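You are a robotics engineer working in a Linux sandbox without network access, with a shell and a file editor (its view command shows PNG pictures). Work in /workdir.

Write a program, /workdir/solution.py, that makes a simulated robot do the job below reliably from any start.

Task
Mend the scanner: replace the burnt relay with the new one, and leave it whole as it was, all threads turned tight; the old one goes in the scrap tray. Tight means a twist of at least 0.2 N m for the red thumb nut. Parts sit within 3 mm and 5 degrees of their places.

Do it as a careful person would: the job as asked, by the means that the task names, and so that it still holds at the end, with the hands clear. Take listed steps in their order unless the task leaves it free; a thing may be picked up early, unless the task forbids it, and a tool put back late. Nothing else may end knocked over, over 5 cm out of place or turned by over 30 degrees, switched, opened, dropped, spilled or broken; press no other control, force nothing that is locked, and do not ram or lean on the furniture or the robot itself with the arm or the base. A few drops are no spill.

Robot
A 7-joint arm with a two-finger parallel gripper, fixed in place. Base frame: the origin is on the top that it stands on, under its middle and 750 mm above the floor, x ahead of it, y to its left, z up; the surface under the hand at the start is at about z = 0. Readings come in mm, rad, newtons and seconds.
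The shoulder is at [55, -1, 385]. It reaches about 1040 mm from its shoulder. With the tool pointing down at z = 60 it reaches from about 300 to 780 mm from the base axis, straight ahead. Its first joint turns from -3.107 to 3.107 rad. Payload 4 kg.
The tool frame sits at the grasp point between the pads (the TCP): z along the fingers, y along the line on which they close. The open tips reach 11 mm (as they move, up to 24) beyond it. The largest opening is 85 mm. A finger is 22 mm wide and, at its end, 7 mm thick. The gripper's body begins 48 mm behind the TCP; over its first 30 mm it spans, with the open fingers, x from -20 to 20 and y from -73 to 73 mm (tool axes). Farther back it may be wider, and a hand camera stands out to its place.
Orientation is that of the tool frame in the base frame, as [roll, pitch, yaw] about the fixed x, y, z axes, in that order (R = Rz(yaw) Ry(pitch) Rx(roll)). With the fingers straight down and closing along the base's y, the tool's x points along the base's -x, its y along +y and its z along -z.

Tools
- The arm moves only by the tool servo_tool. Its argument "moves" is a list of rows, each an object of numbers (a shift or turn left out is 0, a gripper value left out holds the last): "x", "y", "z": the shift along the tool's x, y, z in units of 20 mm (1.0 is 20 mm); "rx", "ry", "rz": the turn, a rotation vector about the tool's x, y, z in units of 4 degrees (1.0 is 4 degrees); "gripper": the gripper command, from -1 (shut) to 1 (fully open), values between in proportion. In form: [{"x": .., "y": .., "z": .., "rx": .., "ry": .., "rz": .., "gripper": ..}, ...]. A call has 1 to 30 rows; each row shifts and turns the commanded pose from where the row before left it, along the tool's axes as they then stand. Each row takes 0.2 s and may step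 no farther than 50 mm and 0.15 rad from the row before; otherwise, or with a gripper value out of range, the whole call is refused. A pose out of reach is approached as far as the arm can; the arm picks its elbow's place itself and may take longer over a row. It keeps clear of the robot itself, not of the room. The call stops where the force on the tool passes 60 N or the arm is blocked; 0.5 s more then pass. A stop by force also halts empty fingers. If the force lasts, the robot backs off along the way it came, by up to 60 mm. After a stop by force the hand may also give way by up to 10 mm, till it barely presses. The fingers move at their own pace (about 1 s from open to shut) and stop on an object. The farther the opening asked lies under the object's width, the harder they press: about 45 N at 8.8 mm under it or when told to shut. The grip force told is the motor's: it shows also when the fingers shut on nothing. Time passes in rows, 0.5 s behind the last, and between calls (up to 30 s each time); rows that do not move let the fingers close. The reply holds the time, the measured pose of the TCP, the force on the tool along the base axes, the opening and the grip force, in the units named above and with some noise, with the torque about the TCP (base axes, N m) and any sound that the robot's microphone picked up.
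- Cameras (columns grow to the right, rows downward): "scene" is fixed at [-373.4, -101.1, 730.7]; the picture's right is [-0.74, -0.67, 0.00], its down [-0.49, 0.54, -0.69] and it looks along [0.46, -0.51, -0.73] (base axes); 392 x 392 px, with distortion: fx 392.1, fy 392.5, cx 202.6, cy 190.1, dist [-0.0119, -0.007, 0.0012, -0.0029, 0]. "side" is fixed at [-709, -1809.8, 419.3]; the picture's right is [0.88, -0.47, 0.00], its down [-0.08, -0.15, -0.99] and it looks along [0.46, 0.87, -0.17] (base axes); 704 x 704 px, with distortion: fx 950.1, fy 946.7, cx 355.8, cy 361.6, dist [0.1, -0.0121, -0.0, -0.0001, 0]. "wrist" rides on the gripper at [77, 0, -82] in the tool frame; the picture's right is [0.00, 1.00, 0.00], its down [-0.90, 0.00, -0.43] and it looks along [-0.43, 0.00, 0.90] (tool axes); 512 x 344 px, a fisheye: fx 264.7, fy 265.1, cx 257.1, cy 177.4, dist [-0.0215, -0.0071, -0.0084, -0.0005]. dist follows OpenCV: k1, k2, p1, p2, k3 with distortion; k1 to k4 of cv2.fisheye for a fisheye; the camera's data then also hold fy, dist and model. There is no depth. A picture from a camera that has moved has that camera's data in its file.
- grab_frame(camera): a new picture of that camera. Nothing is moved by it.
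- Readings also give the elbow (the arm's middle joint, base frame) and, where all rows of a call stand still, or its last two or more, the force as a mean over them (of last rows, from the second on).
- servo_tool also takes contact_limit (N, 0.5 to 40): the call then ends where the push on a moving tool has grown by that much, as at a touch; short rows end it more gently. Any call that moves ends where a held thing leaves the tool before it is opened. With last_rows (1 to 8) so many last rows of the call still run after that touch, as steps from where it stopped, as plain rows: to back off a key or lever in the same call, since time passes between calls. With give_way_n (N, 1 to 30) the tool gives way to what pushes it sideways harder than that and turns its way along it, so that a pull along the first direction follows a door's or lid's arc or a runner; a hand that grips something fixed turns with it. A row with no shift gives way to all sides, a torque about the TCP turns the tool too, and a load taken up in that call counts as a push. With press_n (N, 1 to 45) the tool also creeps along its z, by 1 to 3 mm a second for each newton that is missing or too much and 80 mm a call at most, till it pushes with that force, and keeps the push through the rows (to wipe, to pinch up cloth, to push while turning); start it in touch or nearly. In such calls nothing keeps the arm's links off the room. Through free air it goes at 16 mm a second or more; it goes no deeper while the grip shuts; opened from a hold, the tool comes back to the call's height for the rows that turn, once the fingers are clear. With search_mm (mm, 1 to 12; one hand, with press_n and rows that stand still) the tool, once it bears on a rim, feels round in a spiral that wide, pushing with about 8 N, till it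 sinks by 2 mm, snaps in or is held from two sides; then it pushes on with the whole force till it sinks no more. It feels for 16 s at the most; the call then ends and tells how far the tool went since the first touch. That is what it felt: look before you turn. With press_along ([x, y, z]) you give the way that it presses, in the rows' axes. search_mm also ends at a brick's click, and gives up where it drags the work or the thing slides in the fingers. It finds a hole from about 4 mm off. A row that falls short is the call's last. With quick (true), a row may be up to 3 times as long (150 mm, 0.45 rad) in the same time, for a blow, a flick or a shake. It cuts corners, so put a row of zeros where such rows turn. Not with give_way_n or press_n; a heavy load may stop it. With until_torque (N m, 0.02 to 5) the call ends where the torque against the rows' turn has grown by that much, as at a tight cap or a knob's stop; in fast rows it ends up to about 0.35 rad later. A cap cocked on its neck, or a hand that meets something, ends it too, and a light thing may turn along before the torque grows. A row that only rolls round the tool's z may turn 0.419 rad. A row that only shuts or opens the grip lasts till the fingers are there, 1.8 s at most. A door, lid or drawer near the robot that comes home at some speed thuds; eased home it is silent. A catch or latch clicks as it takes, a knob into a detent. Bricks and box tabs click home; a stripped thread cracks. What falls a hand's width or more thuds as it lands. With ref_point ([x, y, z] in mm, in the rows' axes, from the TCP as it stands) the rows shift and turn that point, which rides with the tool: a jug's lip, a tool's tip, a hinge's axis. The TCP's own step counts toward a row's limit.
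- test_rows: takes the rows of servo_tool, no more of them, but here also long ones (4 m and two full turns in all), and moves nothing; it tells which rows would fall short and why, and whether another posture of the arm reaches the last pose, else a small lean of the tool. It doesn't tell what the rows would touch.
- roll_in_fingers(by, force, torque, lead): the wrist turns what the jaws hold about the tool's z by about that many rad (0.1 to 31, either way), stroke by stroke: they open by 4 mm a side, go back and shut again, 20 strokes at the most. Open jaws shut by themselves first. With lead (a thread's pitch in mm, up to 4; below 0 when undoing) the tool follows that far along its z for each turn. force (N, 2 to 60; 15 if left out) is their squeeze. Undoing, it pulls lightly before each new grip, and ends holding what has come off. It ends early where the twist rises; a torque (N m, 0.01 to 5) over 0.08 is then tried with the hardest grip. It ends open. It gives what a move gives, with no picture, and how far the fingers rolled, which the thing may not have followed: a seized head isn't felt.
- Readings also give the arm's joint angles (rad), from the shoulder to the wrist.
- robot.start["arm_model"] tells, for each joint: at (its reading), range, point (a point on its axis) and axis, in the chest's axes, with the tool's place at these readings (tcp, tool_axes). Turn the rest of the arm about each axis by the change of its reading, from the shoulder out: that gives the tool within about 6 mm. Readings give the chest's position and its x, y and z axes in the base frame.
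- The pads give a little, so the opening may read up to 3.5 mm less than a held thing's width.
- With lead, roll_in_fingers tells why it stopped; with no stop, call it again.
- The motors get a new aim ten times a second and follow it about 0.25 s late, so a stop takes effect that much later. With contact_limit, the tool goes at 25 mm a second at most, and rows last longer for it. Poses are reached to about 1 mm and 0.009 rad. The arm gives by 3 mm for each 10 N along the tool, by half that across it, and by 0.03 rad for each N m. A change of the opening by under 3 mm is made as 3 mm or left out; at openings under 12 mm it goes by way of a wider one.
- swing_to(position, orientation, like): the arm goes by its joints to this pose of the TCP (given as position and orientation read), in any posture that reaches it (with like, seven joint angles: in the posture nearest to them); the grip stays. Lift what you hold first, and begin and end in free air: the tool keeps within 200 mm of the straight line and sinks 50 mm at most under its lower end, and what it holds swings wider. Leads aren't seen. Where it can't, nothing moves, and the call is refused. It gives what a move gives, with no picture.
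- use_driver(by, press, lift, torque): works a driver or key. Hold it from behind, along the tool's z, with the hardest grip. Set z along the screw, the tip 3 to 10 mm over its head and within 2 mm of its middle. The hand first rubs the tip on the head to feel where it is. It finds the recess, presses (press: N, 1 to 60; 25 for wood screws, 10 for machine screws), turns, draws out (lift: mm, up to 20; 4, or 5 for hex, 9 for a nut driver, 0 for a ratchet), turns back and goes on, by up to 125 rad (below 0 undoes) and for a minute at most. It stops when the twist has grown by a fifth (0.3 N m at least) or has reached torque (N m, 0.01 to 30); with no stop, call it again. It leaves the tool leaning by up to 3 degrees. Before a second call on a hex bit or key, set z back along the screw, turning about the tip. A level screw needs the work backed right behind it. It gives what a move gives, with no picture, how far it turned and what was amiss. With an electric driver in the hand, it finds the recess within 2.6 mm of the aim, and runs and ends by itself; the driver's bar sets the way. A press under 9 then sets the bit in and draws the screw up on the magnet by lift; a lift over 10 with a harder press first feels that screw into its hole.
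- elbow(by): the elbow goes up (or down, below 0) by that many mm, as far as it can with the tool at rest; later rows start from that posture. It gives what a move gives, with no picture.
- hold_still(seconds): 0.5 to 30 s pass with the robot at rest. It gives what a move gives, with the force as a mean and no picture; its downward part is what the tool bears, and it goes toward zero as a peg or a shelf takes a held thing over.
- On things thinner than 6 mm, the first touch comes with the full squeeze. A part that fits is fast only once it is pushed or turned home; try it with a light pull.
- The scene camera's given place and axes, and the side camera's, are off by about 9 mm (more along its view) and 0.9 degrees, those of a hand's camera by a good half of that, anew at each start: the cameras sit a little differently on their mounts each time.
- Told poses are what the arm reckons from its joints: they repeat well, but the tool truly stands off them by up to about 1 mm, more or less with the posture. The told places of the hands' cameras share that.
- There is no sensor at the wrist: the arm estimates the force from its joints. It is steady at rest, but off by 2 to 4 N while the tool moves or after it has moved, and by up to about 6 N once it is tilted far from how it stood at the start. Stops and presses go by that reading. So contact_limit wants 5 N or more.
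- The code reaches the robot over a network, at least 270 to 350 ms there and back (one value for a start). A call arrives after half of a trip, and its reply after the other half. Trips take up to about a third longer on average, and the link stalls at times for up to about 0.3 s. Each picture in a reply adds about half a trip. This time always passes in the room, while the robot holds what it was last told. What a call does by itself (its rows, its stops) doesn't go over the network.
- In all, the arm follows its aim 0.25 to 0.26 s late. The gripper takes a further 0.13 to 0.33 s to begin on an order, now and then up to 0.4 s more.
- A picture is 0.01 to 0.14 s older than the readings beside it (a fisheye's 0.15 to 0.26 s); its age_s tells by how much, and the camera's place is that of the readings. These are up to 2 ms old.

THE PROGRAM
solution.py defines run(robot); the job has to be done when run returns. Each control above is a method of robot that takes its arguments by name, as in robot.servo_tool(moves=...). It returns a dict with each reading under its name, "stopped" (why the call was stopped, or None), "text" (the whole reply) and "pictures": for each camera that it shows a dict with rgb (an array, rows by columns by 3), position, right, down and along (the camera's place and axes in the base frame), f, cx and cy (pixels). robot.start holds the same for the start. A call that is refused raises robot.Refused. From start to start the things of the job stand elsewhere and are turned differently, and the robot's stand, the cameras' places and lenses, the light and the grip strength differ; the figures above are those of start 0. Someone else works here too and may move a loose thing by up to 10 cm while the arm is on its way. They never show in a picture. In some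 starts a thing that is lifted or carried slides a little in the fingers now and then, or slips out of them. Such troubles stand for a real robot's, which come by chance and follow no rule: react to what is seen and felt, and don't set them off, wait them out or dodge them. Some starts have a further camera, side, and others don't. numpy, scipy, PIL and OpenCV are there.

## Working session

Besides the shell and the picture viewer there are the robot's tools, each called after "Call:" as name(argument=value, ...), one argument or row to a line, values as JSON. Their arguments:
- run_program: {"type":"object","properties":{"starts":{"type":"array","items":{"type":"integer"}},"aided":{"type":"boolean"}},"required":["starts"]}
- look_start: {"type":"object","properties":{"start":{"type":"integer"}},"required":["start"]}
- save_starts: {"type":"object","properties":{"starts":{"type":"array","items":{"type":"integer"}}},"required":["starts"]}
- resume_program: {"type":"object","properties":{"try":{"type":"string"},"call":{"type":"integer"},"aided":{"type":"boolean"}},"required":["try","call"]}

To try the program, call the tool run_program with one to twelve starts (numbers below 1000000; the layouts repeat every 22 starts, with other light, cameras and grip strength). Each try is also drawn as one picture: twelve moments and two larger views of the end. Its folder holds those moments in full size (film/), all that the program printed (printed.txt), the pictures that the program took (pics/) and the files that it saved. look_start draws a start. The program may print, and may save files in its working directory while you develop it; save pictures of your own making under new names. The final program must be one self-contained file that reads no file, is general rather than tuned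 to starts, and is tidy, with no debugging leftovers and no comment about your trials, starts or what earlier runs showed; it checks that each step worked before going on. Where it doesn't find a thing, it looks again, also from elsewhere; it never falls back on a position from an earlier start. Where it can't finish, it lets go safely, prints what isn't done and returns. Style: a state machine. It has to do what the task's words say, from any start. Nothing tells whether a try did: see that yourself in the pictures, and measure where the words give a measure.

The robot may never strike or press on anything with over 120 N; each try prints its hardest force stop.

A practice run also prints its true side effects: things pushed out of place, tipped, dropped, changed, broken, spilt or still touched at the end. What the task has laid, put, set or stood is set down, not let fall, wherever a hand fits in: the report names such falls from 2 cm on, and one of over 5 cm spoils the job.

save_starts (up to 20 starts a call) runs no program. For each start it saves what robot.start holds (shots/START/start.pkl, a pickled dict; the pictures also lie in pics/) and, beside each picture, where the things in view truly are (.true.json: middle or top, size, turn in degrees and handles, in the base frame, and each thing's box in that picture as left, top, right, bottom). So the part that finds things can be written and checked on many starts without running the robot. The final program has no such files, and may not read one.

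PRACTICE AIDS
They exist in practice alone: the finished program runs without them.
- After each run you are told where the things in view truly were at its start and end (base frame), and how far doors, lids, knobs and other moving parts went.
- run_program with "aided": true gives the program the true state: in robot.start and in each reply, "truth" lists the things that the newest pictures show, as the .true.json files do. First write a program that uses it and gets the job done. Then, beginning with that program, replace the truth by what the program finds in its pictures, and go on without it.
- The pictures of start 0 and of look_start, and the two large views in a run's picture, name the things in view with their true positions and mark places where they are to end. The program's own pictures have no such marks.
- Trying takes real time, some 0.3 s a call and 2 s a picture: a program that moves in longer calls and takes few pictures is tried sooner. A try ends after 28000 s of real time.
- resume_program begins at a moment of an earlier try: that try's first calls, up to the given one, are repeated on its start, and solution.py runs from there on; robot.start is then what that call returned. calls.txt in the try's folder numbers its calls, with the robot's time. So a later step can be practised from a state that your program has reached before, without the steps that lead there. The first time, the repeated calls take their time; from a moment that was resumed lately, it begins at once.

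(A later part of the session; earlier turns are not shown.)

```bash
cd /workdir; cat src/10_head.py src/30_models.py
```

```text
"""Replace the burnt relay of the scanner and close the scanner again.

Lengths are in mm, forces in N, headings and leans in degrees.  A pose is a
4 x 4 matrix in the base frame unless its name says otherwise.
"""
import collections
import copy
import functools
import itertools

import cv2
import numpy as np
from scipy.spatial.transform import Rotation


# ---------------------------------------------------------------- geometry

ALONG, ACROSS, UP = np.eye(3)
ARM_AXIS = np.array([60.0, 0.0, 0.0])


def pose(position=(0, 0, 0), axes=np.eye(3)):
    matrix = np.eye(4)
    matrix[:3, :3], matrix[:3, 3] = axes, position
    return matrix


def turn(vector):
    return Rotation.from_rotvec(vector).as_matrix()


def turn_vector(axes):
    return Rotation.from_matrix(axes).as_rotvec()


def flat(x, y, heading=0.0, z=0.0):
    """An upright pose."""
    return pose((x, y, z), turn(UP * np.radians(heading)))


def down(heading, lean=0.0):
    """Tool axes with the camera side toward heading; a lean swings the fingers that way too."""
    return turn(UP * np.radians(heading)) @ np.diag([1.0, -1.0, -1.0]) @ turn([0, np.radians(lean), 0])


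def shifted(matrix, shift):
    return pose(matrix[:3, 3] + shift, matrix[:3, :3])


def at_height(matrix, z):
    return shifted(matrix, UP * (z - matrix[2, 3]))


def apply(matrix, points):
    return np.asarray(points, float) @ matrix[:3, :3].T + matrix[:3, 3]


def inverse(matrix):
    return pose(-matrix[:3, 3] @ matrix[:3, :3], matrix[:3, :3].T)


def unit(heading):
    return np.array([np.cos(np.radians(heading)), np.sin(np.radians(heading)), 0.0])


def bearing(vector):
    return np.degrees(np.arctan2(vector[1], vector[0]))


def wrap(angle, period=360.0):
    return (angle + period / 2) % period - period / 2


def azimuth(point):
    return bearing(point[:2] - ARM_AXIS[:2])


def radius(point):
    return np.hypot(point[..., 0] - ARM_AXIS[0], point[..., 1] - ARM_AXIS[1])


def apart(a, b):
    """Level distance between two poses."""
    return np.linalg.norm(a[:2, 3] - b[:2, 3])


def facing_like(place, before):
    """Of a pose and its half turn, the one that is turned less from an earlier pose."""
    return place @ flat(0, 0, 180) if before is not None and place[:3, 0] @ before[:3, 0] < 0 else place


def angle_between(a, b):
    return np.degrees(np.arccos(np.clip(a @ b, -1, 1)))


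def finger_reach(opening):
    """How far the finger tips stand beyond the TCP."""
    return np.sqrt(57.15 ** 2 - (opening / 2 - 5.3) ** 2) - 33.15

# ---------------------------------------------------------------- the things

POSTS = (-88.0, 88.0)
POST_TOP = 107.0
SOCKETS = (-54.0, -18.0, 18.0, 54.0)
SOCKET_FLOOR, SOCKET_RIM = 23.5, 31.0
NUT_SEAT = 95.0


def chassis_shape():
    shape = Shape().block(rectangle(236, 126), 0, 14.4).block(rectangle(220, 110), 14.4, 22.6)
    shape.mark(rectangle(220, 110), 22.6, GREEN)
    for x in POSTS:
        shape.block(circle(13, x, sides=6), 22.6, 55).block(circle(6, x, sides=6), 55, POST_TOP)
    for x in SOCKETS:
        shape.block(rectangle(17, 27, x), 22.6, SOCKET_RIM - 0.5)
    return shape


def relay_shape(tone, label=None):
    shape = Shape(2.3).block(rectangle(15.9, 27.8), 7.1, 31, tone).block(rectangle(10, 20), 0, 7, DARK)
    shape.middle = 19 * UP
    return shape if label is None else shape.mark(rectangle(9.5, 16.4), 31.1, label)


def bar_shape():
    shape = Shape().block(rectangle(200, 22), 0, 10, ORANGE)
    for x in POSTS:
        shape.block(circle(15.3, x, sides=16), 10, 16.4, WHITE_ON_ORANGE)
    return shape


def driver_shape():
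    shape = Shape().block(rectangle(200, 54), 0, 1.7, GREEN).block(rectangle(40, 21.6), 1.7, 17, -GREEN)
    for x in POSTS:
        shape.block(circle(15.2, x, sides=16), 1.7, 20.3, LIGHT)
    for x in (-60, -38, 38, 60):
        shape.block(rectangle(7.5, 19.8, x), 1.7, 5.4, -GREEN)
    return shape


def shield_shape():
    outline = rectangle(200, 56)
    shape = Shape().block(outline, 0, 4).mark(outline, 4, LIGHT).mark(outline, 0, LIGHT, facing=-1)
    for x in (-66, -58, -50, -42, 42, 50, 58, 66):
        shape.mark(rectangle(2.8, 35.7, x), 4.6, DARK)
    return shape.block(rectangle(49, 11.5), 4, 19.5, DARK)


def tray_shape():
    shape = Shape().block(rectangle(110, 100), 0, 4)
    for side in (-1, 1):
        shape.block(rectangle(4, 100, side * 53), 4, 29.8).block(rectangle(110, 4, 0, side * 48), 4, 29.8)
    shape.edges = Shape().block(rectangle(110, 100), 10, 29.8, RED).edges
    return shape


def leaflet_shape():
    """The sloping card; the origin is the middle of its foot and it rises toward +y."""
    card = Shape(30).block(rectangle(420, 306, 0, 153), -6, 0).mark(rectangle(420, 306, 0, 153), 0, CREAM)
    shape = Shape().add(card, pose((0, 0, 5.6), turn([np.radians(60), 0, 0])))
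    for back, height in ((45, 60), (90, 140), (135, 220)):
        shape.block(rectangle(420, 200 - back, 0, 100 + back / 2), 0, height)
    return shape


CHASSIS, BAR, DRIVER, SHIELD, LEAFLET = chassis_shape(), bar_shape(), driver_shape(), shield_shape(), leaflet_shape()
GOOD_RELAY, BURNT_RELAY = relay_shape(BLUE, WHITE_ON_BLUE), relay_shape(DARK)
NUT = Shape().block(circle(12, sides=8), 0, 5.7).block(circle(26.1), 5.7, 16.6, RED)
NUT.mark(circle(6.5, sides=10), 16.6, -RED)
TRAY = tray_shape()
HOLDER = Shape().block(rectangle(60, 60), 0, 6.5, DARK).block(rectangle(20, 30), 6.5, 15.7)
HOLDER.mark(rectangle(11, 21), 15.7, DARK)
STAND = Shape().block(rectangle(230, 357, 15, 43.5), 0, 104).block(circle(64, -50, 168, 8), 0, 1200)
STAND.block(circle(120, 60, 0, 8), 0, 450)
WALL = Shape().block(rectangle(3000, 100, 0, 290), 0, 1200)


def resting(shape, roll, pitch=0.0):
    """A shape's pose on the bench after a turn about x and then y, with its middle over the origin."""
    axes = Rotation.from_euler('xy', [roll, pitch], degrees=True).as_matrix()
    shift = -axes @ shape.middle
    return pose((*shift[:2], -(shape.corners @ axes[2]).min()), axes)


def tumbles(shape):
    """All the ways in which a fallen part may be tilted."""
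    pitches = np.arange(-45, 46, 7.5) if np.ptp(shape.corners) > 100 else np.arange(-67.5, 91, 22.5)
    return [resting(shape, roll, pitch) for roll in np.arange(0, 181, 22.5) for pitch in pitches]


def ladder(shape, *rungs):
    return [[resting(shape, *np.atleast_1d(angles)) for angles in rung] for rung in rungs]


# A hold is a pair of faces to pinch: its middle, its axis and width, and how far the finger tips pass the middle.
Hold = collections.namedtuple('Hold', 'middle axis width depth')

# A kind of part: the TCP's height and the width when it is taken upright, the turns that leave it the same,
# its other holds, and its ladder.  Each rung of the ladder is a way of resting on the bench, upright first,
# followed by the tilts from which the part falls into that rest.
Kind = collections.namedtuple('Kind', 'height width spins holds ladder')


def plate_holds(width, thickness):
    holds = [Hold((x, 0, thickness / 2), ACROSS, width, thickness / 2 + 5) for x in (0, -30, 30)]
    return holds + [Hold((0, side * (width / 2 - 8), thickness / 2), UP, thickness, 5) for side in (-1, 1)]


RELAY_KIND = Kind(36.0, 27.7, (0, 180),
                  [Hold((0, 0, 19), ACROSS, 27.8, 10), Hold((0, 0, 19), ALONG, 15.9, 10), Hold((0, 0, 15.5), UP, 31, 10)],
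                  ladder(GOOD_RELAY, [0], [(0, 90)], [90], [180]))
NUT_KIND = Kind(26.0, 26.0, range(0, 360, 30),
                [Hold((0, 0, 11), unit(spin), 26, 7) for spin in range(0, 180, 30)] + [Hold((0, 0, 8.3), UP, 16.6, 4)],
                ladder(NUT, [0], [39, 55], [90], [180]))
BAR_KIND = Kind(25.7, 22.0, (0, 180),
                [Hold((x, 0, 5), axis, width, depth) for x in (0, -30, 30, -60, 60)
                 for axis, width, depth in ((ACROSS, 22, 3), (UP, 10, 0))],
                ladder(BAR, [0, 30, 45], [90, 120, 135], [180]))
DRIVER_KIND = Kind(28.0, 21.6, (0, 180), [Hold((0, 0, 10), ACROSS, 21.6, 5)] + plate_holds(54, 1.7),
                   ladder(DRIVER, [0, 30, 45], [136], [180]))
SHIELD_KIND = Kind(29.5, 11.5, (0, 180), [Hold((0, 0, 12), ACROSS, 11.5, 5)] + plate_holds(56, 4),
                   ladder(SHIELD, [0, 30, 45], [145], [180]))

UPRIGHT = [np.eye(4)]
FITTED, LOOSE, HELD, SCRAPPED, LOST = 'fitted', 'loose', 'held', 'scrapped', 'lost'


class Thing:
    """Something on the bench; its place is None while it is not known."""

    def __init__(self, name, shape, place=None):
        self.name, self.shape, self.place = name, shape, place
        self.rests, self.where, self.askew = UPRIGHT, LOOSE, False

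    @property
    def middle(self):
        return apply(self.place, self.shape.middle)

    @property
    def top(self):
        return apply(self.place, self.shape.corners)[:, 2].max()

    @property
    def bottom(self):
        return apply(self.place, self.shape.corners)[:, 2].min()


class Part(Thing):
    """A part of the scanner with its seat there; it is askew until it is known to be upright and in reach."""

    def __init__(self, name, shape, kind, seat):
        super().__init__(name, shape)
        self.kind, self.height, self.width = kind, kind.height, kind.width
        self.rests = [rung[0] for rung in kind.ladder]
        self.seat, self.in_hand = seat, None
        self.where, self.askew = (LOOSE, True) if seat is None else (FITTED, False)


def solids_of(things):
    shape = Shape()
    for thing in things:
        shape.add(thing.shape, thing.place, edges=False)
    return shape
```

```bash
cd /workdir; grep -n '^==\|^!!\|DROP\|drop' runs/032_start14/log.txt | cut -c1-160; ls runs/032_start14; sed -n 100,180p src/50_find.py
```

```text
25:== set_right new relay
48:== lay_down new relay
58:== set_right new relay
83:== lay_down new relay
93:## injected drop of new relay in feel<lower<set_down at [556.3 279.   24.8]
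97:== set_right new relay
108:== unscrew first thumb nut
147:== park first thumb nut
156:== unscrew second thumb nut
193:== park second thumb nut
202:== lift_off shield plate
214:== park shield plate
222:== lift_off driver board
234:== park driver board
238:## injected drop of driver board in set_down<leave_on_bench<park at [457.5 382.4 158.1]
240:!! park: the driver board slipped out of the fingers
243:== search driver board
256:== set_right driver board
282:== lay_down driver board
292:== set_right driver board
317:== lay_down driver board
326:== set_right driver board
347:== lay_down driver board
356:== set_right driver board
367:!! set_right: no way to set the driver board upright
369:== set_right driver board
380:!! set_right: no way to set the driver board upright
382:== set_right driver board
393:!! set_right: no way to set the driver board upright
395:== set_right driver board
407:!! set_right: no way to set the driver board upright
409:== set_right driver board
420:!! set_right: no way to set the driver board upright
422:== set_right driver board
433:!! set_right: no way to set the driver board upright
calls.txt
film
film.png
log.txt
pics
printed.txt
solution.py
states.pkl
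    return place, quality * allowed(place)


def front_edge(views, leaflet, things):
    """The straight step in brightness where the bench ends, as a pose whose +y side is the top."""
    corners, best = solids_of(things).corners, (0.0, None)
    for angle in np.arange(-8, 8.1, 0.5):
        frame = leaflet @ flat(0, 0, angle)
        across = apply(inverse(frame), corners)[:, 1].min() - np.arange(0.0, 350, 3)
        lines = np.stack(np.broadcast_arrays(np.arange(-250.0, 251, 10)[None], across[:, None], 0.0), -1)
        steps = []
        for view in views:
            inner, outer = (view.project(apply(frame, lines + [0, side, 0])) for side in (4, -4))
            steps.append(np.clip((view.colours(outer) - view.colours(inner)).mean(2) / 16, -1, 1) * view.inside(outer))
        scores = np.abs(np.mean(steps, (0, 2))) * np.linspace(1, 0.6, len(across))
        if scores.max() > best[0]:
            best = scores.max(), frame @ flat(0, across[scores.argmax()])
    return best[1] if best[0] > 0.25 else leaflet @ flat(0, apply(inverse(leaflet), corners)[:, 1].min())


def stamp(canvas, cells, margin):
    """Fill the hull of some cells, grown by a margin."""
    grown = (cells[:, None] + circle(2 * margin, sides=12)[None]).reshape(-1, 2)
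    cv2.fillConvexPoly(canvas, cv2.convexHull(np.round(grown[:, ::-1] * 16).astype(np.int32)), 1, shift=4)
    return canvas


class Bench:
    """A map of the bare top between the leaflet and the front edge."""

    CELL, COUNT = 4.0, 215

    def __init__(self, views, leaflet, edge, things):
        self.grid = bench_grid(ARM_AXIS, self.COUNT, self.CELL)
        self.leaflet, self.edge = leaflet, edge
        strip = self.holds(self.grid)
        points, known = self.grid[strip], solids_of(things)
        bare = np.zeros(len(points), bool)
        for view in views:
            spread = cv2.morphologyEx(view.image, cv2.MORPH_GRADIENT, np.ones((3, 3))).max(2)
            even = spread < 6 + 0.07 * view.image.mean(2)
            near = np.linalg.norm(points - view.eye, axis=1) < 2 * view.eye[2]
            seen = np.flatnonzero(view.shows(points) & near & ~bare)
            seen = seen[~known.hides(view.eye, points[seen], -4)]
            columns, rows = np.round(view.project(points[seen])).astype(int).T
            bare[seen] = even[rows, columns]
        self.bare = np.zeros(strip.shape, np.uint8)
        self.bare[strip] = bare
        self.bare = cv2.medianBlur(self.bare | self.footprints(things, 24), 3) & strip

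    def holds(self, points):
        outward = self.edge[:3, 0] * np.sign(self.edge[:3, 0] @ (self.leaflet[:3, 3] - ARM_AXIS))
        return ((apply(inverse(self.leaflet), points)[..., 1] < 0) & (apply(inverse(self.edge), points)[..., 1] > 0)
                & ((points - ARM_AXIS) @ outward > -20))

    def footprints(self, things, margin):
        covered = np.zeros(self.grid.shape[:2], np.uint8)
        for thing in things:
            cells = (apply(thing.place, thing.shape.corners) - ARM_AXIS)[:, :2] / self.CELL + self.COUNT
            stamp(covered, cells, margin / self.CELL)
        return covered

    def spots(self, outline, things, margin, stride=2):
        """Rows of x, y and heading, in easy reach, where an outline lies on bare top clear of the things."""
        free = self.bare & ~self.footprints(things, 1)
        left, top, width, height = cv2.boundingRect(free)
        window = np.s_[max(top - 1, 0):top + height + 1, max(left - 1, 0):left + width + 1]
        taken, grid = 1 - free[window].astype(np.float32), self.grid[window][::stride, ::stride]
        handy = (radius(grid) > 270) & (radius(grid) < 685)
        size, found = int((np.linalg.norm(outline, axis=1).max() + margin) / self.CELL) + 2, []
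        for heading in bearing(self.edge[:, 0]) + np.arange(0, 180, 15):
            cells = apply(flat(0, 0, heading), np.vstack([outline, -outline]))[:, :2] / self.CELL + size
            kernel = stamp(np.zeros((2 * size + 1,) * 2, np.float32), cells, margin / self.CELL)
            points = grid[(cv2.filter2D(taken, -1, kernel)[::stride, ::stride] < 0.5) & handy]
            found += [points + UP * heading, points + UP * (heading + 180)]
        return np.vstack(found)

    def rule_out(self, thing):
        self.bare &= ~self.footprints([thing], 4)
```

```bash
cd /workdir; sed -n 234,370p runs/032_start14/log.txt | grep -v 'pic ' | cut -c1-170
```

```text
== park driver board
  581 set_down<leave_on_bench<park [457.3 382.4 157.9] tw2 ln0.3 F[1.0, 0.8, 0.1] Tz-0.12 op28.8 g0.1 q3=-0.29 q6=0.90 eg292 
  582 set_down<leave_on_bench<park [457.5 382.4 158.2] tw2 ln0.1 F[0.0, 0.8, 0.4] Tz-0.19 op28.8 g0.1 q3=-0.29 q6=0.90 eg293 
  584 set_down<leave_on_bench<park [457.5 382.4 158.1] tw2 ln0.1 F[0.1, 0.8, 0.5] Tz-0.19 op0.0 g41.0 q3=-0.29 q6=0.90 eg293 
## injected drop of driver board in set_down<leave_on_bench<park at [457.5 382.4 158.1]
  584 set_down<leave_on_bench<park [457.5 382.4 158.1] tw2 ln0.1 F[0.1, 0.8, 0.5] Tz-0.19 op0.0 g41.0 q3=-0.29 q6=0.90 eg293 
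!! park: the driver board slipped out of the fingers
  586 open<back_off [457.5 382.5 158.1] tw2 ln0.1 F[0.0, 0.8, 0.4] Tz-0.2 op36.0 g0.1 q3=-0.29 q6=0.90 eg293 
  587 feel<draw_up<back_off [457.4 382.7 178.9] tw2 ln0.1 F[1.8, 0.5, -0.2] Tz0.04 op36.0 g0.0 q3=-0.30 q6=0.94 eg306 
== search driver board
  593 look_from<look_closely<find [397.9 383.2 169.9] tw135 ln0.2 F[0.4, 1.1, 0.5] Tz0.04 op36.0 g0.0 q3=-0.88 q6=1.03 eg296 
  595 raise_elbow<look_from<look_closely [397.9 383.3 170.1] tw135 ln0.2 F[1.8, 1.3, 1.6] Tz-0.25 op36.0 g0.0 q3=-0.25 q6=0.83 eg316 out of reach, approached as far as th
  599 look_from<look_closely<find [458.8 442.3 169. ] tw45 ln0.4 F[-0.5, 0.2, 0.3] Tz-0.11 op36.0 g0.0 q3=0.17 q6=1.02 eg270 
  604 look_from<look_closely<find [517.8 380.8 170.5] tw-45 ln0.2 F[0.5, 0.3, 1.7] Tz-0.01 op36.0 g0.0 q3=0.56 q6=1.08 eg253 
  606 raise_elbow<look_from<look_closely [518.  381.1 171.1] tw-45 ln0.3 F[0.5, 2.0, 1.3] Tz-0.15 op36.0 g0.0 q3=0.30 q6=1.03 eg284 out of reach, approached as far as the
  610 look_from<look_closely<find [455.7 322.3 169.3] tw-135 ln0.2 F[-0.7, 1.7, 2.9] Tz-0.25 op36.0 g0.1 q3=0.67 q6=0.93 eg226 
  613 raise_elbow<look_from<look_closely [456.1 322.4 169.6] tw-135 ln0.3 F[0.7, 1.2, 0.6] Tz-0.1 op36.0 g0.1 q3=0.20 q6=0.81 eg310 out of reach, approached as far as the
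    locate DRIVER spot<look_closely<find q0.85 at [ 444.75  311.17   21.61 -171.37    0.37   46.14]
== set_right driver board
  646 look_from<look_closely<find [437.4 251.4 116. ] tw-135 ln0.4 F[2.0, 0.2, 0.9] Tz-0.05 op36.0 g0.1 q3=0.18 q6=0.58 eg297 
  650 look_from<look_closely<find [503.4 306.7 116.9] tw-45 ln0.1 F[0.2, 0.7, 0.5] Tz-0.05 op36.0 g0.2 q3=-0.23 q6=0.78 eg312 
  655 look_from<look_closely<find [449.1 371.9 116.7] tw45 ln0.2 F[0.4, 2.5, 2.4] Tz-0.1 op36.0 g0.2 q3=-0.63 q6=0.89 eg302 
  658 raise_elbow<look_from<look_closely [449.2 371.8 116.2] tw45 ln0.2 F[1.1, 0.2, 1.2] Tz-0.07 op36.0 g0.1 q3=-0.11 q6=0.75 eg274 out of reach, approached as far as the
  663 look_from<look_closely<find [383.7 317.9 115.9] tw135 ln0.3 F[0.4, -0.1, 0.0] Tz-0.01 op36.0 g0.0 q3=-0.49 q6=0.65 eg287 
  665 raise_elbow<look_from<look_closely [383.9 318.  116.4] tw135 ln0.3 F[-0.1, 0.5, 1.1] Tz-0.1 op36.0 g0.0 q3=-0.17 q6=0.57 eg297 out of reach, approached as far as th
    locate DRIVER spot<look_closely<find q0.82 at [ 444.89  311.43   22.02 -172.46    0.24   46.2 ]
    can_follow plan_move<set_right True
  702 reach_for<pick_up<set_right [474.6 329.4  84.3] tw9 ln16.8 F[0.5, -0.2, 1.9] Tz-0.12 op36.0 g0.0 q3=0.38 q6=1.22 eg240 
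  703 open<reach_for<pick_up [474.9 329.3  84.6] tw9 ln16.8 F[-0.1, -1.7, 1.2] Tz-0.16 op68.0 g0.0 q3=0.39 q6=1.23 eg238 
    fit DRIVER make_sure_of<reach_for<pick_up q0.86 d[-0.4   0.04 -0.    0.    0.    0.03] at [ 444.65  311.11   21.49 -172.46    0.24   46.18]
  706 feel<lower<reach_for [470.  334.7  38.3] tw8 ln16.9 F[-0.1, -1.0, 0.5] Tz-0.11 op68.0 g0.1 q3=0.36 q6=1.15 eg227 
  708 steer<reach_for<pick_up [468.8 333.3  34.8] tw8 ln16.7 F[1.5, -0.1, 0.7] Tz-0.25 op68.0 g0.1 q3=0.35 q6=1.13 eg227 
  708 steer<reach_for<pick_up [469.9 335.3  34.7] tw8 ln16.8 F[0.8, 0.1, 0.3] Tz-0.04 op68.0 g0.1 q3=0.36 q6=1.15 eg224 
  710 steer<reach_for<pick_up [468.7 334.1  34.5] tw8 ln16.9 F[0.6, 0.0, 0.2] Tz0.01 op68.0 g0.0 q3=0.36 q6=1.15 eg225 
  711 steer<reach_for<pick_up [470.  334.7  34.3] tw8 ln16.4 F[0.8, -1.7, 0.6] Tz-0.18 op68.0 g0.0 q3=0.35 q6=1.13 eg227 
    fit DRIVER make_sure_of<reach_for<pick_up q0.85 d[-1.    0.1  -0.01  0.    0.01  0.09] at [ 444.27  310.64   21.49 -172.46    0.24   46.11]
  713 take<pick_up<set_right [469.8 335.2  36.4] tw8 ln16.5 F[-1.3, 1.4, 4.2] Tz-0.28 op54.4 g49.2 q3=0.35 q6=1.14 eg228 
  715 feel<draw_up<pick_up [469.5 334.7  49.9] tw8 ln16.3 F[1.3, 0.2, -1.2] Tz-0.16 op54.4 g48.9 q3=0.36 q6=1.15 eg235 
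== lay_down driver board
    can_follow plan_move<lay_down True
  724 set_down<leave_on_bench<lay_down [547.2 418.6 102.7] tw155 ln14.5 F[-0.8, 0.9, -0.2] Tz-0.1 op54.4 g48.9 q3=-0.10 q6=0.60 eg244 
  726 set_down<leave_on_bench<lay_down [547.  418.9  80.5] tw155 ln14.5 F[-0.4, 1.8, -0.1] Tz-0.02 op54.4 g49.0 q3=-0.09 q6=0.56 eg231 
    fit DRIVER measure_in_hand<set_down<leave_on_bench q0.88 d[-1.09 -0.18 -0.28  0.19 -0.06 -1.22] at [ 581.05  428.79   65.72 -179.88    0.16 -163.08]
    in hand driver board ok=True q0.88 d[-1.13 -0.18 -0.  ] [-0.12 -0.06 -1.23] now [-30.63   0.29  23.18] at [ 581.05  428.79   65.72 -179.88    0.16 -163.08]
  729 feel<lower<set_down [547.1 418.3  35.4] tw154 ln14.2 F[-0.8, 2.4, 2.9] Tz-0.23 op54.4 g48.3 q3=-0.04 q6=0.50 eg224 stopped in row 11: TOUCH row's line, as far along
  731 open<let_go<leave_on_bench [547.  418.   35.3] tw154 ln14.2 F[0.3, 2.1, 1.6] Tz-0.21 op70.0 g0.0 q3=-0.04 q6=0.50 eg224 
  732 leave_on_bench<lay_down [546.4 417.8  80.1] tw154 ln14.2 F[0.6, 2.4, 0.6] Tz-0.22 op70.0 g0.2 q3=-0.07 q6=0.57 eg228 
== set_right driver board
  735 look_from<look_closely<find [522.  434.2 110.6] tw135 ln0.2 F[1.2, 1.1, 1.1] Tz-0.12 op70.0 g0.0 q3=-0.15 q6=1.01 eg242 
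  739 look_from<look_closely<find [552.4 454.9 110.4] tw45 ln0.1 F[-0.6, 0.1, 1.0] Tz0.15 op70.0 g0.0 q3=0.18 q6=1.14 eg212 
  744 look_from<look_closely<find [601.9 393.1 110.4] tw-45 ln0.2 F[2.5, 1.4, 1.3] Tz-0.21 op70.0 g0.1 q3=0.52 q6=1.20 eg224 
  745 raise_elbow<look_from<look_closely [601.8 393.5 110.9] tw-45 ln0.1 F[1.8, 0.4, -0.5] Tz-0.1 op70.0 g0.0 q3=0.42 q6=1.18 eg230 out of reach, approached as far as the
  750 look_from<look_closely<find [575.1 366.9 110.5] tw-135 ln0.3 F[1.2, 1.4, 0.9] Tz-0.09 op70.0 g0.0 q3=0.70 q6=1.12 eg213 
  751 raise_elbow<look_from<look_closely [576.  367.2 110.3] tw-135 ln0.3 F[0.2, 0.8, -0.9] Tz0.01 op70.0 g0.0 q3=0.37 q6=1.03 eg247 out of reach, approached as far as th
    locate DRIVER spot<look_closely<find q0.96 at [579.93 427.48  21.15 179.7    0.16  15.59]
    can_follow plan_move<set_right True
  789 reach_for<pick_up<set_right [579.8 414.2 109.8] tw93 ln0.1 F[-1.4, 1.8, 0.3] Tz-0.11 op70.0 g0.1 q3=-0.47 q6=1.16 eg276 
  792 reach_for<pick_up<set_right [578.9 427.8  83. ] tw156 ln0.5 F[0.8, 2.1, 1.0] Tz-0.14 op70.0 g0.1 q3=-0.65 q6=1.21 eg265 
  795 raise_elbow<reach_for<pick_up [579.8 427.7  83.4] tw156 ln0.4 F[0.3, 0.8, 2.5] Tz0.02 op70.0 g0.1 q3=-0.29 q6=1.13 eg257 out of reach, approached as far as the arm 
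    fit DRIVER make_sure_of<reach_for<pick_up q0.98 d[-0.36 -0.22  0.    0.   -0.   -0.03] at [ 580.33  427.37   20.59 -179.7    -0.16 -164.38]
  798 feel<lower<reach_for [579.6 427.8  36.9] tw156 ln0.4 F[0.3, 1.6, 1.2] Tz0.03 op70.0 g0.1 q3=-0.25 q6=1.05 eg233 
  799 steer<reach_for<pick_up [579.6 426.9  33.4] tw156 ln0.4 F[1.2, 1.4, 1.6] Tz-0.06 op70.0 g0.1 q3=-0.25 q6=1.05 eg234 
  800 steer<reach_for<pick_up [579.8 427.8  33.6] tw156 ln0.3 F[0.4, 0.1, 0.8] Tz-0.14 op70.0 g0.0 q3=-0.26 q6=1.05 eg237 
    fit DRIVER make_sure_of<reach_for<pick_up q0.97 d[-0.5   0.01 -0.    0.   -0.   -0.07] at [ 580.41  427.63   20.59 -179.7    -0.16 -164.34]
  803 take<pick_up<set_right [579.8 427.6  33.9] tw156 ln0.2 F[1.0, -0.1, 2.1] Tz-0.14 op54.0 g50.0 q3=-0.26 q6=1.05 eg236 
  805 feel<draw_up<pick_up [580.1 428.1  48.3] tw156 ln0.3 F[1.1, 3.0, -1.7] Tz0.06 op54.0 g49.5 q3=-0.26 q6=1.07 eg237 
== lay_down driver board
    can_follow plan_move<lay_down True
  812 set_down<leave_on_bench<lay_down [557.  452.4  78.9] tw18 ln0.6 F[0.3, 1.1, 0.3] Tz0.04 op54.0 g50.2 q3=0.20 q6=1.10 eg212 
    fit DRIVER measure_in_hand<set_down<leave_on_bench q0.95 d[-0.94 -0.8   0.01  0.02 -0.1  -0.11] at [555.72 451.84  65.58 179.8    0.35  60.3 ]
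    in hand driver board ok=True q0.95 d[-0.94 -0.8   0.  ] [ 0.02 -0.1  -0.11] now [-1.07 -0.97 13.31] at [555.72 451.84  65.58 179.8    0.35  60.3 ]
  815 feel<lower<set_down [557.2 452.   33.8] tw18 ln0.4 F[1.5, 1.2, 2.3] Tz0.08 op54.0 g49.6 q3=0.18 q6=1.02 eg198 stopped in row 11: TOUCH row's line, as far along as t
  817 open<let_go<leave_on_bench [557.2 452.   33.8] tw18 ln0.4 F[1.8, 1.4, 1.4] Tz-0.17 op69.6 g0.0 q3=0.18 q6=1.02 eg198 
  818 leave_on_bench<lay_down [556.4 451.9  78.9] tw18 ln0.3 F[-1.0, 1.5, 0.3] Tz-0.05 op69.6 g0.0 q3=0.18 q6=1.08 eg214 
== set_right driver board
  823 look_from<look_closely<find [496.3 454.4 110. ] tw135 ln0.1 F[0.8, 1.6, 0.2] Tz-0.04 op69.6 g0.1 q3=-0.27 q6=1.01 eg231 
  828 look_from<look_closely<find [527.1 479.9 109.9] tw45 ln0.4 F[-0.1, 0.9, 0.9] Tz-0.33 op69.6 g0.1 q3=0.07 q6=1.15 eg203 
  832 look_from<look_closely<find [581.9 421.1 110.7] tw-45 ln0.3 F[-1.2, 0.0, 0.9] Tz-0.1 op69.6 g0.0 q3=0.40 q6=1.16 eg224 
  836 look_from<look_closely<find [552.5 391.9 110.9] tw-135 ln0.2 F[1.9, 0.9, -1.2] Tz-0.07 op69.6 g0.1 q3=0.70 q6=1.12 eg208 
  838 raise_elbow<look_from<look_closely [552.8 391.8 110.9] tw-135 ln0.2 F[1.7, 1.6, -1.5] Tz0.13 op69.6 g0.1 q3=0.38 q6=1.03 eg224 out of reach, approached as far as th
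    locate DRIVER spot<look_closely<find q0.97 at [556.39 451.54  20.74 179.93   0.07  60.34]
    can_follow plan_move<set_right True
  875 reach_for<pick_up<set_right [556.8 451.5  82.7] tw18 ln0.1 F[0.8, 1.1, 2.7] Tz-0.03 op69.6 g0.1 q3=-0.20 q6=1.10 eg251 
    fit DRIVER make_sure_of<reach_for<pick_up q0.98 d[-0.35  0.05  0.   -0.    0.   -0.01] at [556.26 451.21  20.41 179.93   0.07  60.35]
  878 feel<lower<reach_for [556.2 451.4  37.7] tw18 ln0.0 F[0.3, 1.8, 1.9] Tz-0.12 op69.6 g0.0 q3=-0.19 q6=1.04 eg229 
  879 steer<reach_for<pick_up [556.4 451.7  33.7] tw18 ln0.0 F[0.2, 1.3, 1.5] Tz-0.13 op69.6 g0.0 q3=-0.19 q6=1.03 eg226 
    fit DRIVER make_sure_of<reach_for<pick_up q0.96 d[-0.27 -0.21  0.   -0.    0.   -0.01] at [556.08 451.41  20.41 179.93   0.07  60.35]
  882 take<pick_up<set_right [556.3 451.4  34. ] tw18 ln0.0 F[-0.3, 0.0, 1.2] Tz-0.02 op54.0 g49.9 q3=-0.19 q6=1.03 eg226 
  884 feel<draw_up<pick_up [556.8 451.6  48.5] tw18 ln0.0 F[1.0, 0.3, 0.8] Tz-0.17 op54.0 g50.0 q3=-0.19 q6=1.05 eg236 
== lay_down driver board
    can_follow plan_move<lay_down True
  888 set_down<leave_on_bench<lay_down [556.1 428.4  79. ] tw-10 ln0.1 F[1.4, 0.1, -0.9] Tz0.06 op54.0 g49.8 q3=-0.09 q6=1.03 eg249 
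    fit DRIVER measure_in_hand<set_down<leave_on_bench q0.98 d[-0.51 -0.01  0.    0.01 -0.06 -0.07] at [ 555.79  428.24   65.41 -179.99    0.13   30.84]
    in hand driver board ok=True q0.98 d[-0.51 -0.01  0.  ] [ 0.01 -0.06 -0.07] now [-0.35  0.   13.59] at [ 555.79  428.24   65.41 -179.99    0.13   30.84]
  892 feel<lower<set_down [556.3 428.3  34.2] tw-10 ln0.1 F[-0.6, 1.3, 0.2] Tz-0.12 op54.0 g50.3 q3=-0.08 q6=0.96 eg238 stopped in row 11: TOUCH row's line, as far along 
  893 open<let_go<leave_on_bench [556.1 428.2  34.3] tw-10 ln0.1 F[0.0, 1.3, 0.6] Tz-0.11 op69.6 g0.1 q3=-0.08 q6=0.96 eg238 
  895 leave_on_bench<lay_down [555.7 427.8  79.2] tw-10 ln0.1 F[1.0, 1.2, 0.5] Tz0.09 op69.6 g0.1 q3=-0.09 q6=1.02 eg248 
== set_right driver board
  900 look_from<look_closely<find [551.  368.8 109.8] tw-135 ln0.2 F[0.3, -0.5, 0.3] Tz-0.03 op69.6 g0.1 q3=0.41 q6=0.99 eg231 
  904 look_from<look_closely<find [593.3 406.3 110.1] tw-45 ln0.2 F[-0.4, 1.3, 0.7] Tz-0.01 op69.6 g0.1 q3=0.07 q6=1.14 eg249 
  909 look_from<look_closely<find [539.4 468.3 110.5] tw45 ln0.3 F[0.9, 1.8, 0.8] Tz-0.03 op69.6 g0.1 q3=-0.25 q6=1.15 eg238 
  913 look_from<look_closely<find [496.5 432.3 110.4] tw135 ln0.1 F[-0.2, 3.0, 1.1] Tz-0.05 op69.6 g0.0 q3=-0.57 q6=1.03 eg277 
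  915 raise_elbow<look_from<look_closely [496.5 432.5 110.5] tw135 ln0.1 F[0.1, 1.4, 0.7] Tz0.04 op69.6 g0.0 q3=-0.15 q6=0.95 eg237 out of reach, approached as far as the
    locate DRIVER spot<look_closely<find q0.95 at [ 555.44  428.23   21.09 -180.      0.11   30.37]
!! set_right: no way to set the driver board upright
  947 feel<draw_up<back_off [496.2 432.2 130.8] tw135 ln0.1 F[-0.4, 1.8, -1.1] Tz0.03 op69.6 g0.1 q3=-0.16 q6=0.99 eg250 
== set_right driver board
  949 look_from<look_closely<find [495.9 432.4 110.3] tw135 ln0.3 F[-0.9, 1.8, 0.3] Tz-0.02 op69.6 g0.1 q3=-0.16 q6=0.96 eg235 
```

View /workdir/runs/032_start14/film.png

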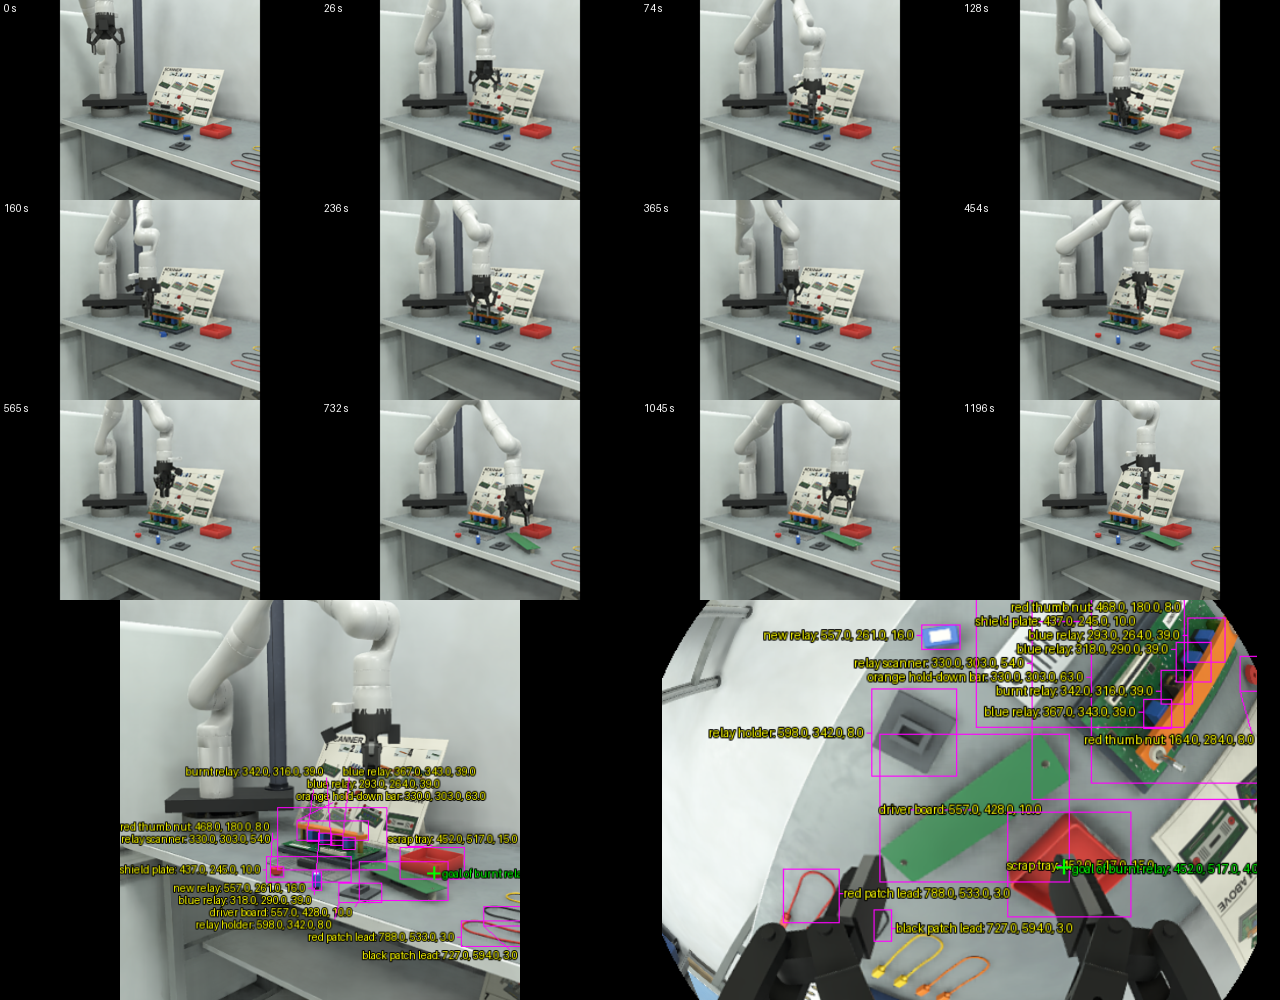

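```bash
cd /workdir; cat src/60_arm.py
```

```text
# ---------------------------------------------------------------- moving

SHOULDER = ARM_AXIS + 385 * UP
UPPER_ARM, FOREARM, WRIST = 421.0, 314.0, 310.0
NEAREST_WRIST = 243.0
ELBOW_ROOM = 30.0
TWIST_LIMIT = 160.0
SLACK = 14.0    # how much wider than a part the fingers open for it


class Trouble(Exception):
    """A step did not work."""


def polar(tool):
    """A tool pose as azimuth, radius, height, the wrist's twist, and its swing about x and y."""
    axis = np.cross(-UP, tool[:3, 2])
    size = np.linalg.norm(axis)
    swing = axis / max(size, 1e-9) * np.arctan2(size, -tool[2, 2])
    around, heading = azimuth(tool[:3, 3]), bearing(turn(-swing) @ tool[:3, 0])
    return np.array([around, radius(tool[:3, 3]), tool[2, 3], wrap(heading - around), swing[0], swing[1]])


def from_polar(around, out, height, twisted, swing_x=0.0, swing_y=0.0):
    return pose(ARM_AXIS + unit(around) * out + UP * height, turn([swing_x, swing_y, 0]) @ down(around + twisted))


def twist(tool):
    return polar(tool)[3]


def lean(tool):
    return angle_between(tool[:3, 2], -UP)


def way_out(tool):
    """The steepest way up that runs along the pads."""
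    way = UP - tool[2, 1] * tool[:3, 1]
    return way / np.linalg.norm(way)


def backed(tool, distance):
    return shifted(tool, way_out(tool) * distance)


def strain(tool):
    """How far a pose lies beyond the arm's reach or the wrist's bend; below 0 it can be taken."""
    wrist = apply(tool, -UP * WRIST) - SHOULDER
    span = np.linalg.norm(wrist)
    cosine = (FOREARM ** 2 + span ** 2 - UPPER_ARM ** 2) / (2 * FOREARM * span)
    pitch = np.arcsin(wrist[2] / span) - np.arccos(np.clip(cosine, -1, 1))
    bend = angle_between(unit(bearing(wrist)) * np.cos(pitch) + UP * np.sin(pitch), tool[:3, 2])
    return max(244 - span, span - 716, bend - 112)


def off_the_base(tool, pivot):
    """The pose, leant about a point so far beyond the TCP if the elbow could not bend that close in."""
    short = max(0.0, NEAREST_WRIST - radius(tool[:3, 3]))
    point = pose(apply(tool, UP * pivot))
    return point @ pose(axes=turn(unit(azimuth(tool[:3, 3]) + 90) * short / WRIST)) @ inverse(point) @ tool


def difference(start, end):
    """The shift and the turn vector from one pose to another, in the axes of the first."""
    step = inverse(start) @ end
    return step[:3, 3], turn_vector(step[:3, :3])


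def rows_along(path):
    steps = (difference(start, end) for start, end in zip(path, path[1:]))
    return [dict(zip(('x', 'y', 'z', 'rx', 'ry', 'rz'), map(float, [*shift / 20, *np.degrees(vector) / 4])))
            for shift, vector in steps]


def grip_row(opening):
    return {'gripper': float(np.clip(opening / 42.5 - 1, -1, 1))}


def line(start, end, step):
    shift, vector = difference(start, end)
    count = int(max(np.linalg.norm(shift) / step, np.linalg.norm(vector) / 0.1)) + 1
    return [start @ pose(shift * share, turn(vector * share)) for share in np.linspace(0, 1, count + 1)]


def sweep(corners, pace=1.0):
    """Poses through corners given in polar terms, slowing down at each."""
    path = [from_polar(*corners[0])]
    for start, end in zip(corners, corners[1:]):
        change = np.abs(end - start)
        length = np.linalg.norm([np.radians(change[0]) * max(start[1], end[1]), change[1], change[2]])
        angle = np.radians(abs(end[0] + end[3] - start[0] - start[3])) + np.linalg.norm(change[4:])
        strides = max(length / 42, angle / 0.14) / pace
        if strides > 0.01:
            count = int(strides + 2.9)
            paces = np.minimum(np.minimum(np.arange(count), np.arange(count)[::-1]) * 0.35 + 0.35, 1)
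            path += [from_polar(*(start + (end - start) * share)) for share in np.cumsum(paces) / paces.sum()]
    return path


@functools.cache
def hand_balls(opening):
    """Balls (x, y, z, radius) that fill the hand, in the tool frame."""
    half, tip = opening / 2, finger_reach(opening)
    balls = [(0, 0, -72, 24), (0, 0, -105, 42), (0, 0, -145, 42), (0, 0, -190, 46), (0, 0, -245, 48),
             (0, 0, -WRIST, 60), (85, 0, -103, 22), (60, 0, -120, 20), (-40, 0, -112, 25)]
    for side in (-1, 1):
        balls += [(x, side * (half + 3.5), tip - back, 3.5) for x in (-8, 0, 8) for back in (3, 13, 23, 33)]
        balls += [(0, side * (43 + half / 4), z, 20) for z in (-68, -90)]
        balls += [(0, side * (half + 15), tip - 49, 15), (68, side * 25, -160, 25)]
    return np.array(balls, float)


class Room:
    """What the hand has to keep clear of."""

    def __init__(self, things):
        solids = solids_of(things).solids
        self.normals = np.vstack([normals for normals, _ in solids])
        self.offsets = np.concatenate([offsets for _, offsets in solids])
        self.firsts = np.cumsum([0] + [len(offsets) for _, offsets in solids[:-1]])

    def gaps(self, tool, balls):
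        """Each ball's distance to the nearest thing, and to the bench."""
        points = apply(tool, balls[:, :3])
        distances = np.maximum.reduceat(points @ self.normals.T - self.offsets, self.firsts, axis=1).min(1)
        return distances - balls[:, 3], points[:, 2] - balls[:, 3]

    def clearance(self, path, balls):
        return min(np.min(self.gaps(tool, balls)) for tool in path)

    def admits(self, tool, opening, margin=8.0):
        """Whether the hand can come down to a pose; the fingers may pass closer than the rest."""
        if abs(twist(tool)) > TWIST_LIMIT or max(strain(tool), strain(shifted(tool, 70 * UP))) > 0:
            return False
        balls = hand_balls(opening)
        finger = balls[:, 3] < 5
        for rise in (0, 15, 30, 60, 100, 160):
            to_things, to_bench = self.gaps(shifted(backed(tool, min(rise, 50)), max(rise - 50, 0) * UP), balls)
            if (to_things < np.where(finger, margin / 4, margin)).any() or (to_bench[~finger] < margin).any():
                return False
        return True


class Linkage:
    """The arm's joints; left to itself, the arm turns them as little as it can."""

    def __init__(self, start):
        model, chest = start['arm_model'], pose(start['chest position'], np.transpose(start['chest axes']))
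        self.angles, self.limits = np.array(model['at']), np.transpose(model['range'])
        self.points, self.axes = apply(chest, model['point']), model['axis'] @ chest[:3, :3].T
        self.tool = chest @ pose(model['tcp'], np.transpose(model['tool_axes']))

    def posture(self, joints):
        """The tool's pose, and a point and the axis of each joint."""
        link, points, axes = np.eye(4), [], []
        for point, axis, turned in zip(self.points, self.axes, turn(self.axes * (joints - self.angles)[:, None])):
            points.append(apply(link, point))
            axes.append(link[:3, :3] @ axis)
            link = link @ pose(point - turned @ point, turned)
        return link @ self.tool, np.array(points), np.array(axes)

    def forearms(self, joints, path):
        """Balls that fill the elbow and the forearm, at each pose of a path."""
        for target in path:
            for _ in range(2):
                tool, points, axes = self.posture(joints)
                slopes = np.vstack([np.cross(axes, tool[:3, 3] - points).T / 1000, axes.T])
                miss = np.append((target - tool)[:3, 3] / 1000, turn_vector(target[:3, :3] @ tool[:3, :3].T))
                wanted = joints + np.linalg.lstsq(slopes, miss, rcond=0.003)[0]
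                free = np.clip(wanted, *self.limits) == wanted
                joints = joints + np.linalg.lstsq(slopes * free, miss, rcond=0.003)[0]
            yield np.column_stack([[points[3], points[3:5].mean(0)], [95, 85]])


class Arm:
    """The robot's controls; every move is reckoned from the measured pose."""

    def __init__(self, robot):
        self.robot, self.linkage = robot, Linkage(robot.start)
        self.mount, self.backdrop = np.zeros(6), None
        self.load, self.pinch = None, 0.0
        self._note(robot.start)

    def _note(self, reply):
        self.reply, self.opening, self.joints = reply, reply['opening'], np.array(reply['joint angles'])
        self.tool = pose(reply['position'], Rotation.from_euler('xyz', reply['orientation']).as_matrix())
        if self.load:
            self.load.place = self.tool @ self.load.in_hand
            if self.opening < self.pinch - 5 or 'left the tool' in (reply['stopped'] or ''):
                part, self.load = self.load, None
                part.where = LOST
                raise Trouble(f'the {part.name} slipped out of the fingers')

    @property
    def height(self):
        return self.tool[2, 3]

    @property
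    def wound_up(self):
        """Whether the wrist is bent over backward."""
        return self.joints[5] < 0

    def view(self, picture):
        return View(picture, self.tool, self.opening, self.mount)

    def look(self):
        return self.view(self.robot.grab_frame(camera='wrist')['pictures']['wrist'])

    def run(self, rows, **options):
        """Run rows; tells whether something stopped them."""
        for first in range(0, len(rows), 30):
            self._note(self.robot.servo_tool(moves=rows[first:first + 30], **options))
            if self.reply['stopped']:
                return True
        return False

    def raise_elbow(self, tolerance=0.45):
        if abs(self.joints[2]) > tolerance:
            self._note(self.robot.elbow(by=300))

    def elbow_gaps(self, path):
        """The room between the elbow and the backdrop at each pose of a path."""
        if self.backdrop is None:
            return [np.inf] * len(path)
        return [self.backdrop.gaps(np.eye(4), balls)[0].min() for balls in self.linkage.forearms(self.joints, path)]

    @property
    def cramped(self):
        return self.elbow_gaps([self.tool])[0] < ELBOW_ROOM + 8


    def glide(self, path):
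        """Go along a path, raising the elbow where it needs that; tells whether something stopped the arm."""
        for _ in range(6):
            gaps = self.elbow_gaps(path)
            count = next((count for count, gap in enumerate(gaps) if gap < min(ELBOW_ROOM, gaps[0] - 4)), len(path))
            stopped = self.run(rows_along(path[:count]))
            if stopped or count == len(path):
                return stopped
            self.raise_elbow(0)
            path = [self.tool] + path[count:]
        raise Trouble('no room for the elbow')

    def follow(self, path):
        if self.glide(path):
            raise Trouble(f"the arm was stopped: {self.reply['stopped']}")

    def can_follow(self, path):
        rows = rows_along(path[:-1:len(path) // 29 + 1] + path[-1:])
        try:
            return 'fall short' not in self.robot.test_rows(moves=rows)['text']
        except self.robot.Refused:
            return False

    def balls(self):
        balls = hand_balls(self.opening)
        if self.load:
            points = apply(self.load.in_hand, self.load.shape.balls[:, :3])
            balls = np.vstack([balls, np.pad(points, ((0, 0), (0, 1)))])
        return balls

    def route(self, start, end, room, balls):
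        """The lowest clear way up, round and down to a pose, else a sloping one, else None."""
        first, last = polar(start), polar(end)
        if start is self.tool and abs(first[3]) > 150:
            first[3] -= 360 * round((first[3] - np.degrees(self.joints[6])) / 360)
        if apart(start, end) < 6 and np.linalg.norm(difference(start, end)[1]) < 0.06:
            return sweep([first, last])
        needed = min(12.0, room.clearance([shifted(end, UP * 60)], balls) - 1)
        bearable = max(0.0, strain(start) + 3)
        low, high = sorted((first[2], last[2]))
        for height in [*high + np.array([0, 15, 30, 50, 75, 100, 130, 170, 220, 280]), *np.arange(high - 30, low, -30)]:
            over = [np.array([*corner[:2], max(height, corner[2]), *corner[3:]]) for corner in (first, last)]
            midway = (over[0] + over[1]) / 2 * [1, 0, 1, 0, 0, 0] + [0, 450, 0, 0, 0, 0]
            for corners in (over, [over[0], midway, over[1]]):
                across = sweep(corners, 0.33)
                if max(map(strain, across)) < bearable and room.clearance(across, balls) >= needed:
                    return sweep([first, *corners, last])
        return None

    def travel(self, target, room):
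        path = self.route(self.tool, target, room, self.balls())
        if path is None:
            raise Trouble('no clear way')
        self.follow(path)
        if np.linalg.norm(difference(self.tool, target)[0]) > 12:
            raise Trouble('the arm fell short of its aim')
        self.raise_elbow()

    def swing(self, target):
        """Go by the joints to a pose, with the elbow up and the wrist bent the usual way."""
        angles = Rotation.from_matrix(target[:3, :3]).as_euler('xyz')
        posture = [float(np.radians(azimuth(target[:3, 3]))), 0.5, 0.0, 1.6, 0.0, 1.1, 0.0]
        self._note(self.robot.swing_to(position=target[:3, 3].tolist(), orientation=angles.tolist(), like=posture))

    def steer(self, target, within=0.35):
        """Close the last gap to a pose in free air."""
        for _ in range(4):
            shift, vector = difference(self.tool, target)
            if np.linalg.norm(shift[:2]) < within and abs(shift[2]) < 1 and np.linalg.norm(vector) < within / 70:
                break
            self.follow(line(self.tool, target, 10))

    def feel(self, target, limit=6.0, step=5.0):
        """Go straight to a pose until something is touched; tells whether it was."""
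        return self.run(rows_along(line(self.tool, target, step)), contact_limit=limit)

    def lower(self, target, limit=6.0, beyond=0.0, step=5.0):
        """Go down to a pose, or a little beyond to find what bears there; gives the height left over."""
        for _ in range(4):
            before = self.height
            touched = self.feel(shifted(target, -UP * beyond), limit, step)
            if not touched or self.height < target[2, 3] + 1.5 or self.height > before - 1.5:
                break
        return self.height - target[2, 3]

    def draw_up(self, height, limit, step=5.0):
        """Lift straight to a height unless something holds back; tells whether it got there."""
        for _ in range(4):
            before = self.height
            if not self.feel(at_height(self.tool, height), limit, step):
                return True
            if self.height < before + 1.5:
                break
        return False

    def wiggle_in(self, force, reach):
        self.run([{}] * 3, press_n=force, search_mm=reach)

    def press(self, force):
        """Push along the tool; tells whether something snapped in."""
        self.run([{}] * 8, press_n=force)
        return 'snap' in self.reply['text']

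    def open(self, opening):
        self.load = None
        if abs(self.opening - opening) > 3:
            self.run([grip_row(opening)])

    def take(self, part, width):
        """Shut the fingers on a part and make sure that they hold something of its width."""
        self.run([grip_row(0)])
        if not -4.5 < self.opening - width < 3:
            found = self.opening
            self.open(width + SLACK)
            raise Trouble(f'the fingers shut to {found:.0f} mm on the {part.name}')
        part.where, part.in_hand = HELD, inverse(self.tool) @ part.place
        self.load, self.pinch = part, self.opening

    def roll(self, degrees, rise=0.0):
        """Rows that turn the tool about its axis, anticlockwise from above, while it rises."""
        count = int(abs(degrees) / 23.9) + 1
        return [{'rz': float(-degrees / count / 4), 'z': float(-rise / count / 20)}] * count

    def twist_tight(self, torque):
        """Turn what is between the fingers clockwise; tells whether its twist rose to the torque."""
        self._note(self.robot.roll_in_fingers(by=2.0, force=20, torque=torque, lead=1.0))
        return 'rose to the torque' in self.reply['text']
```

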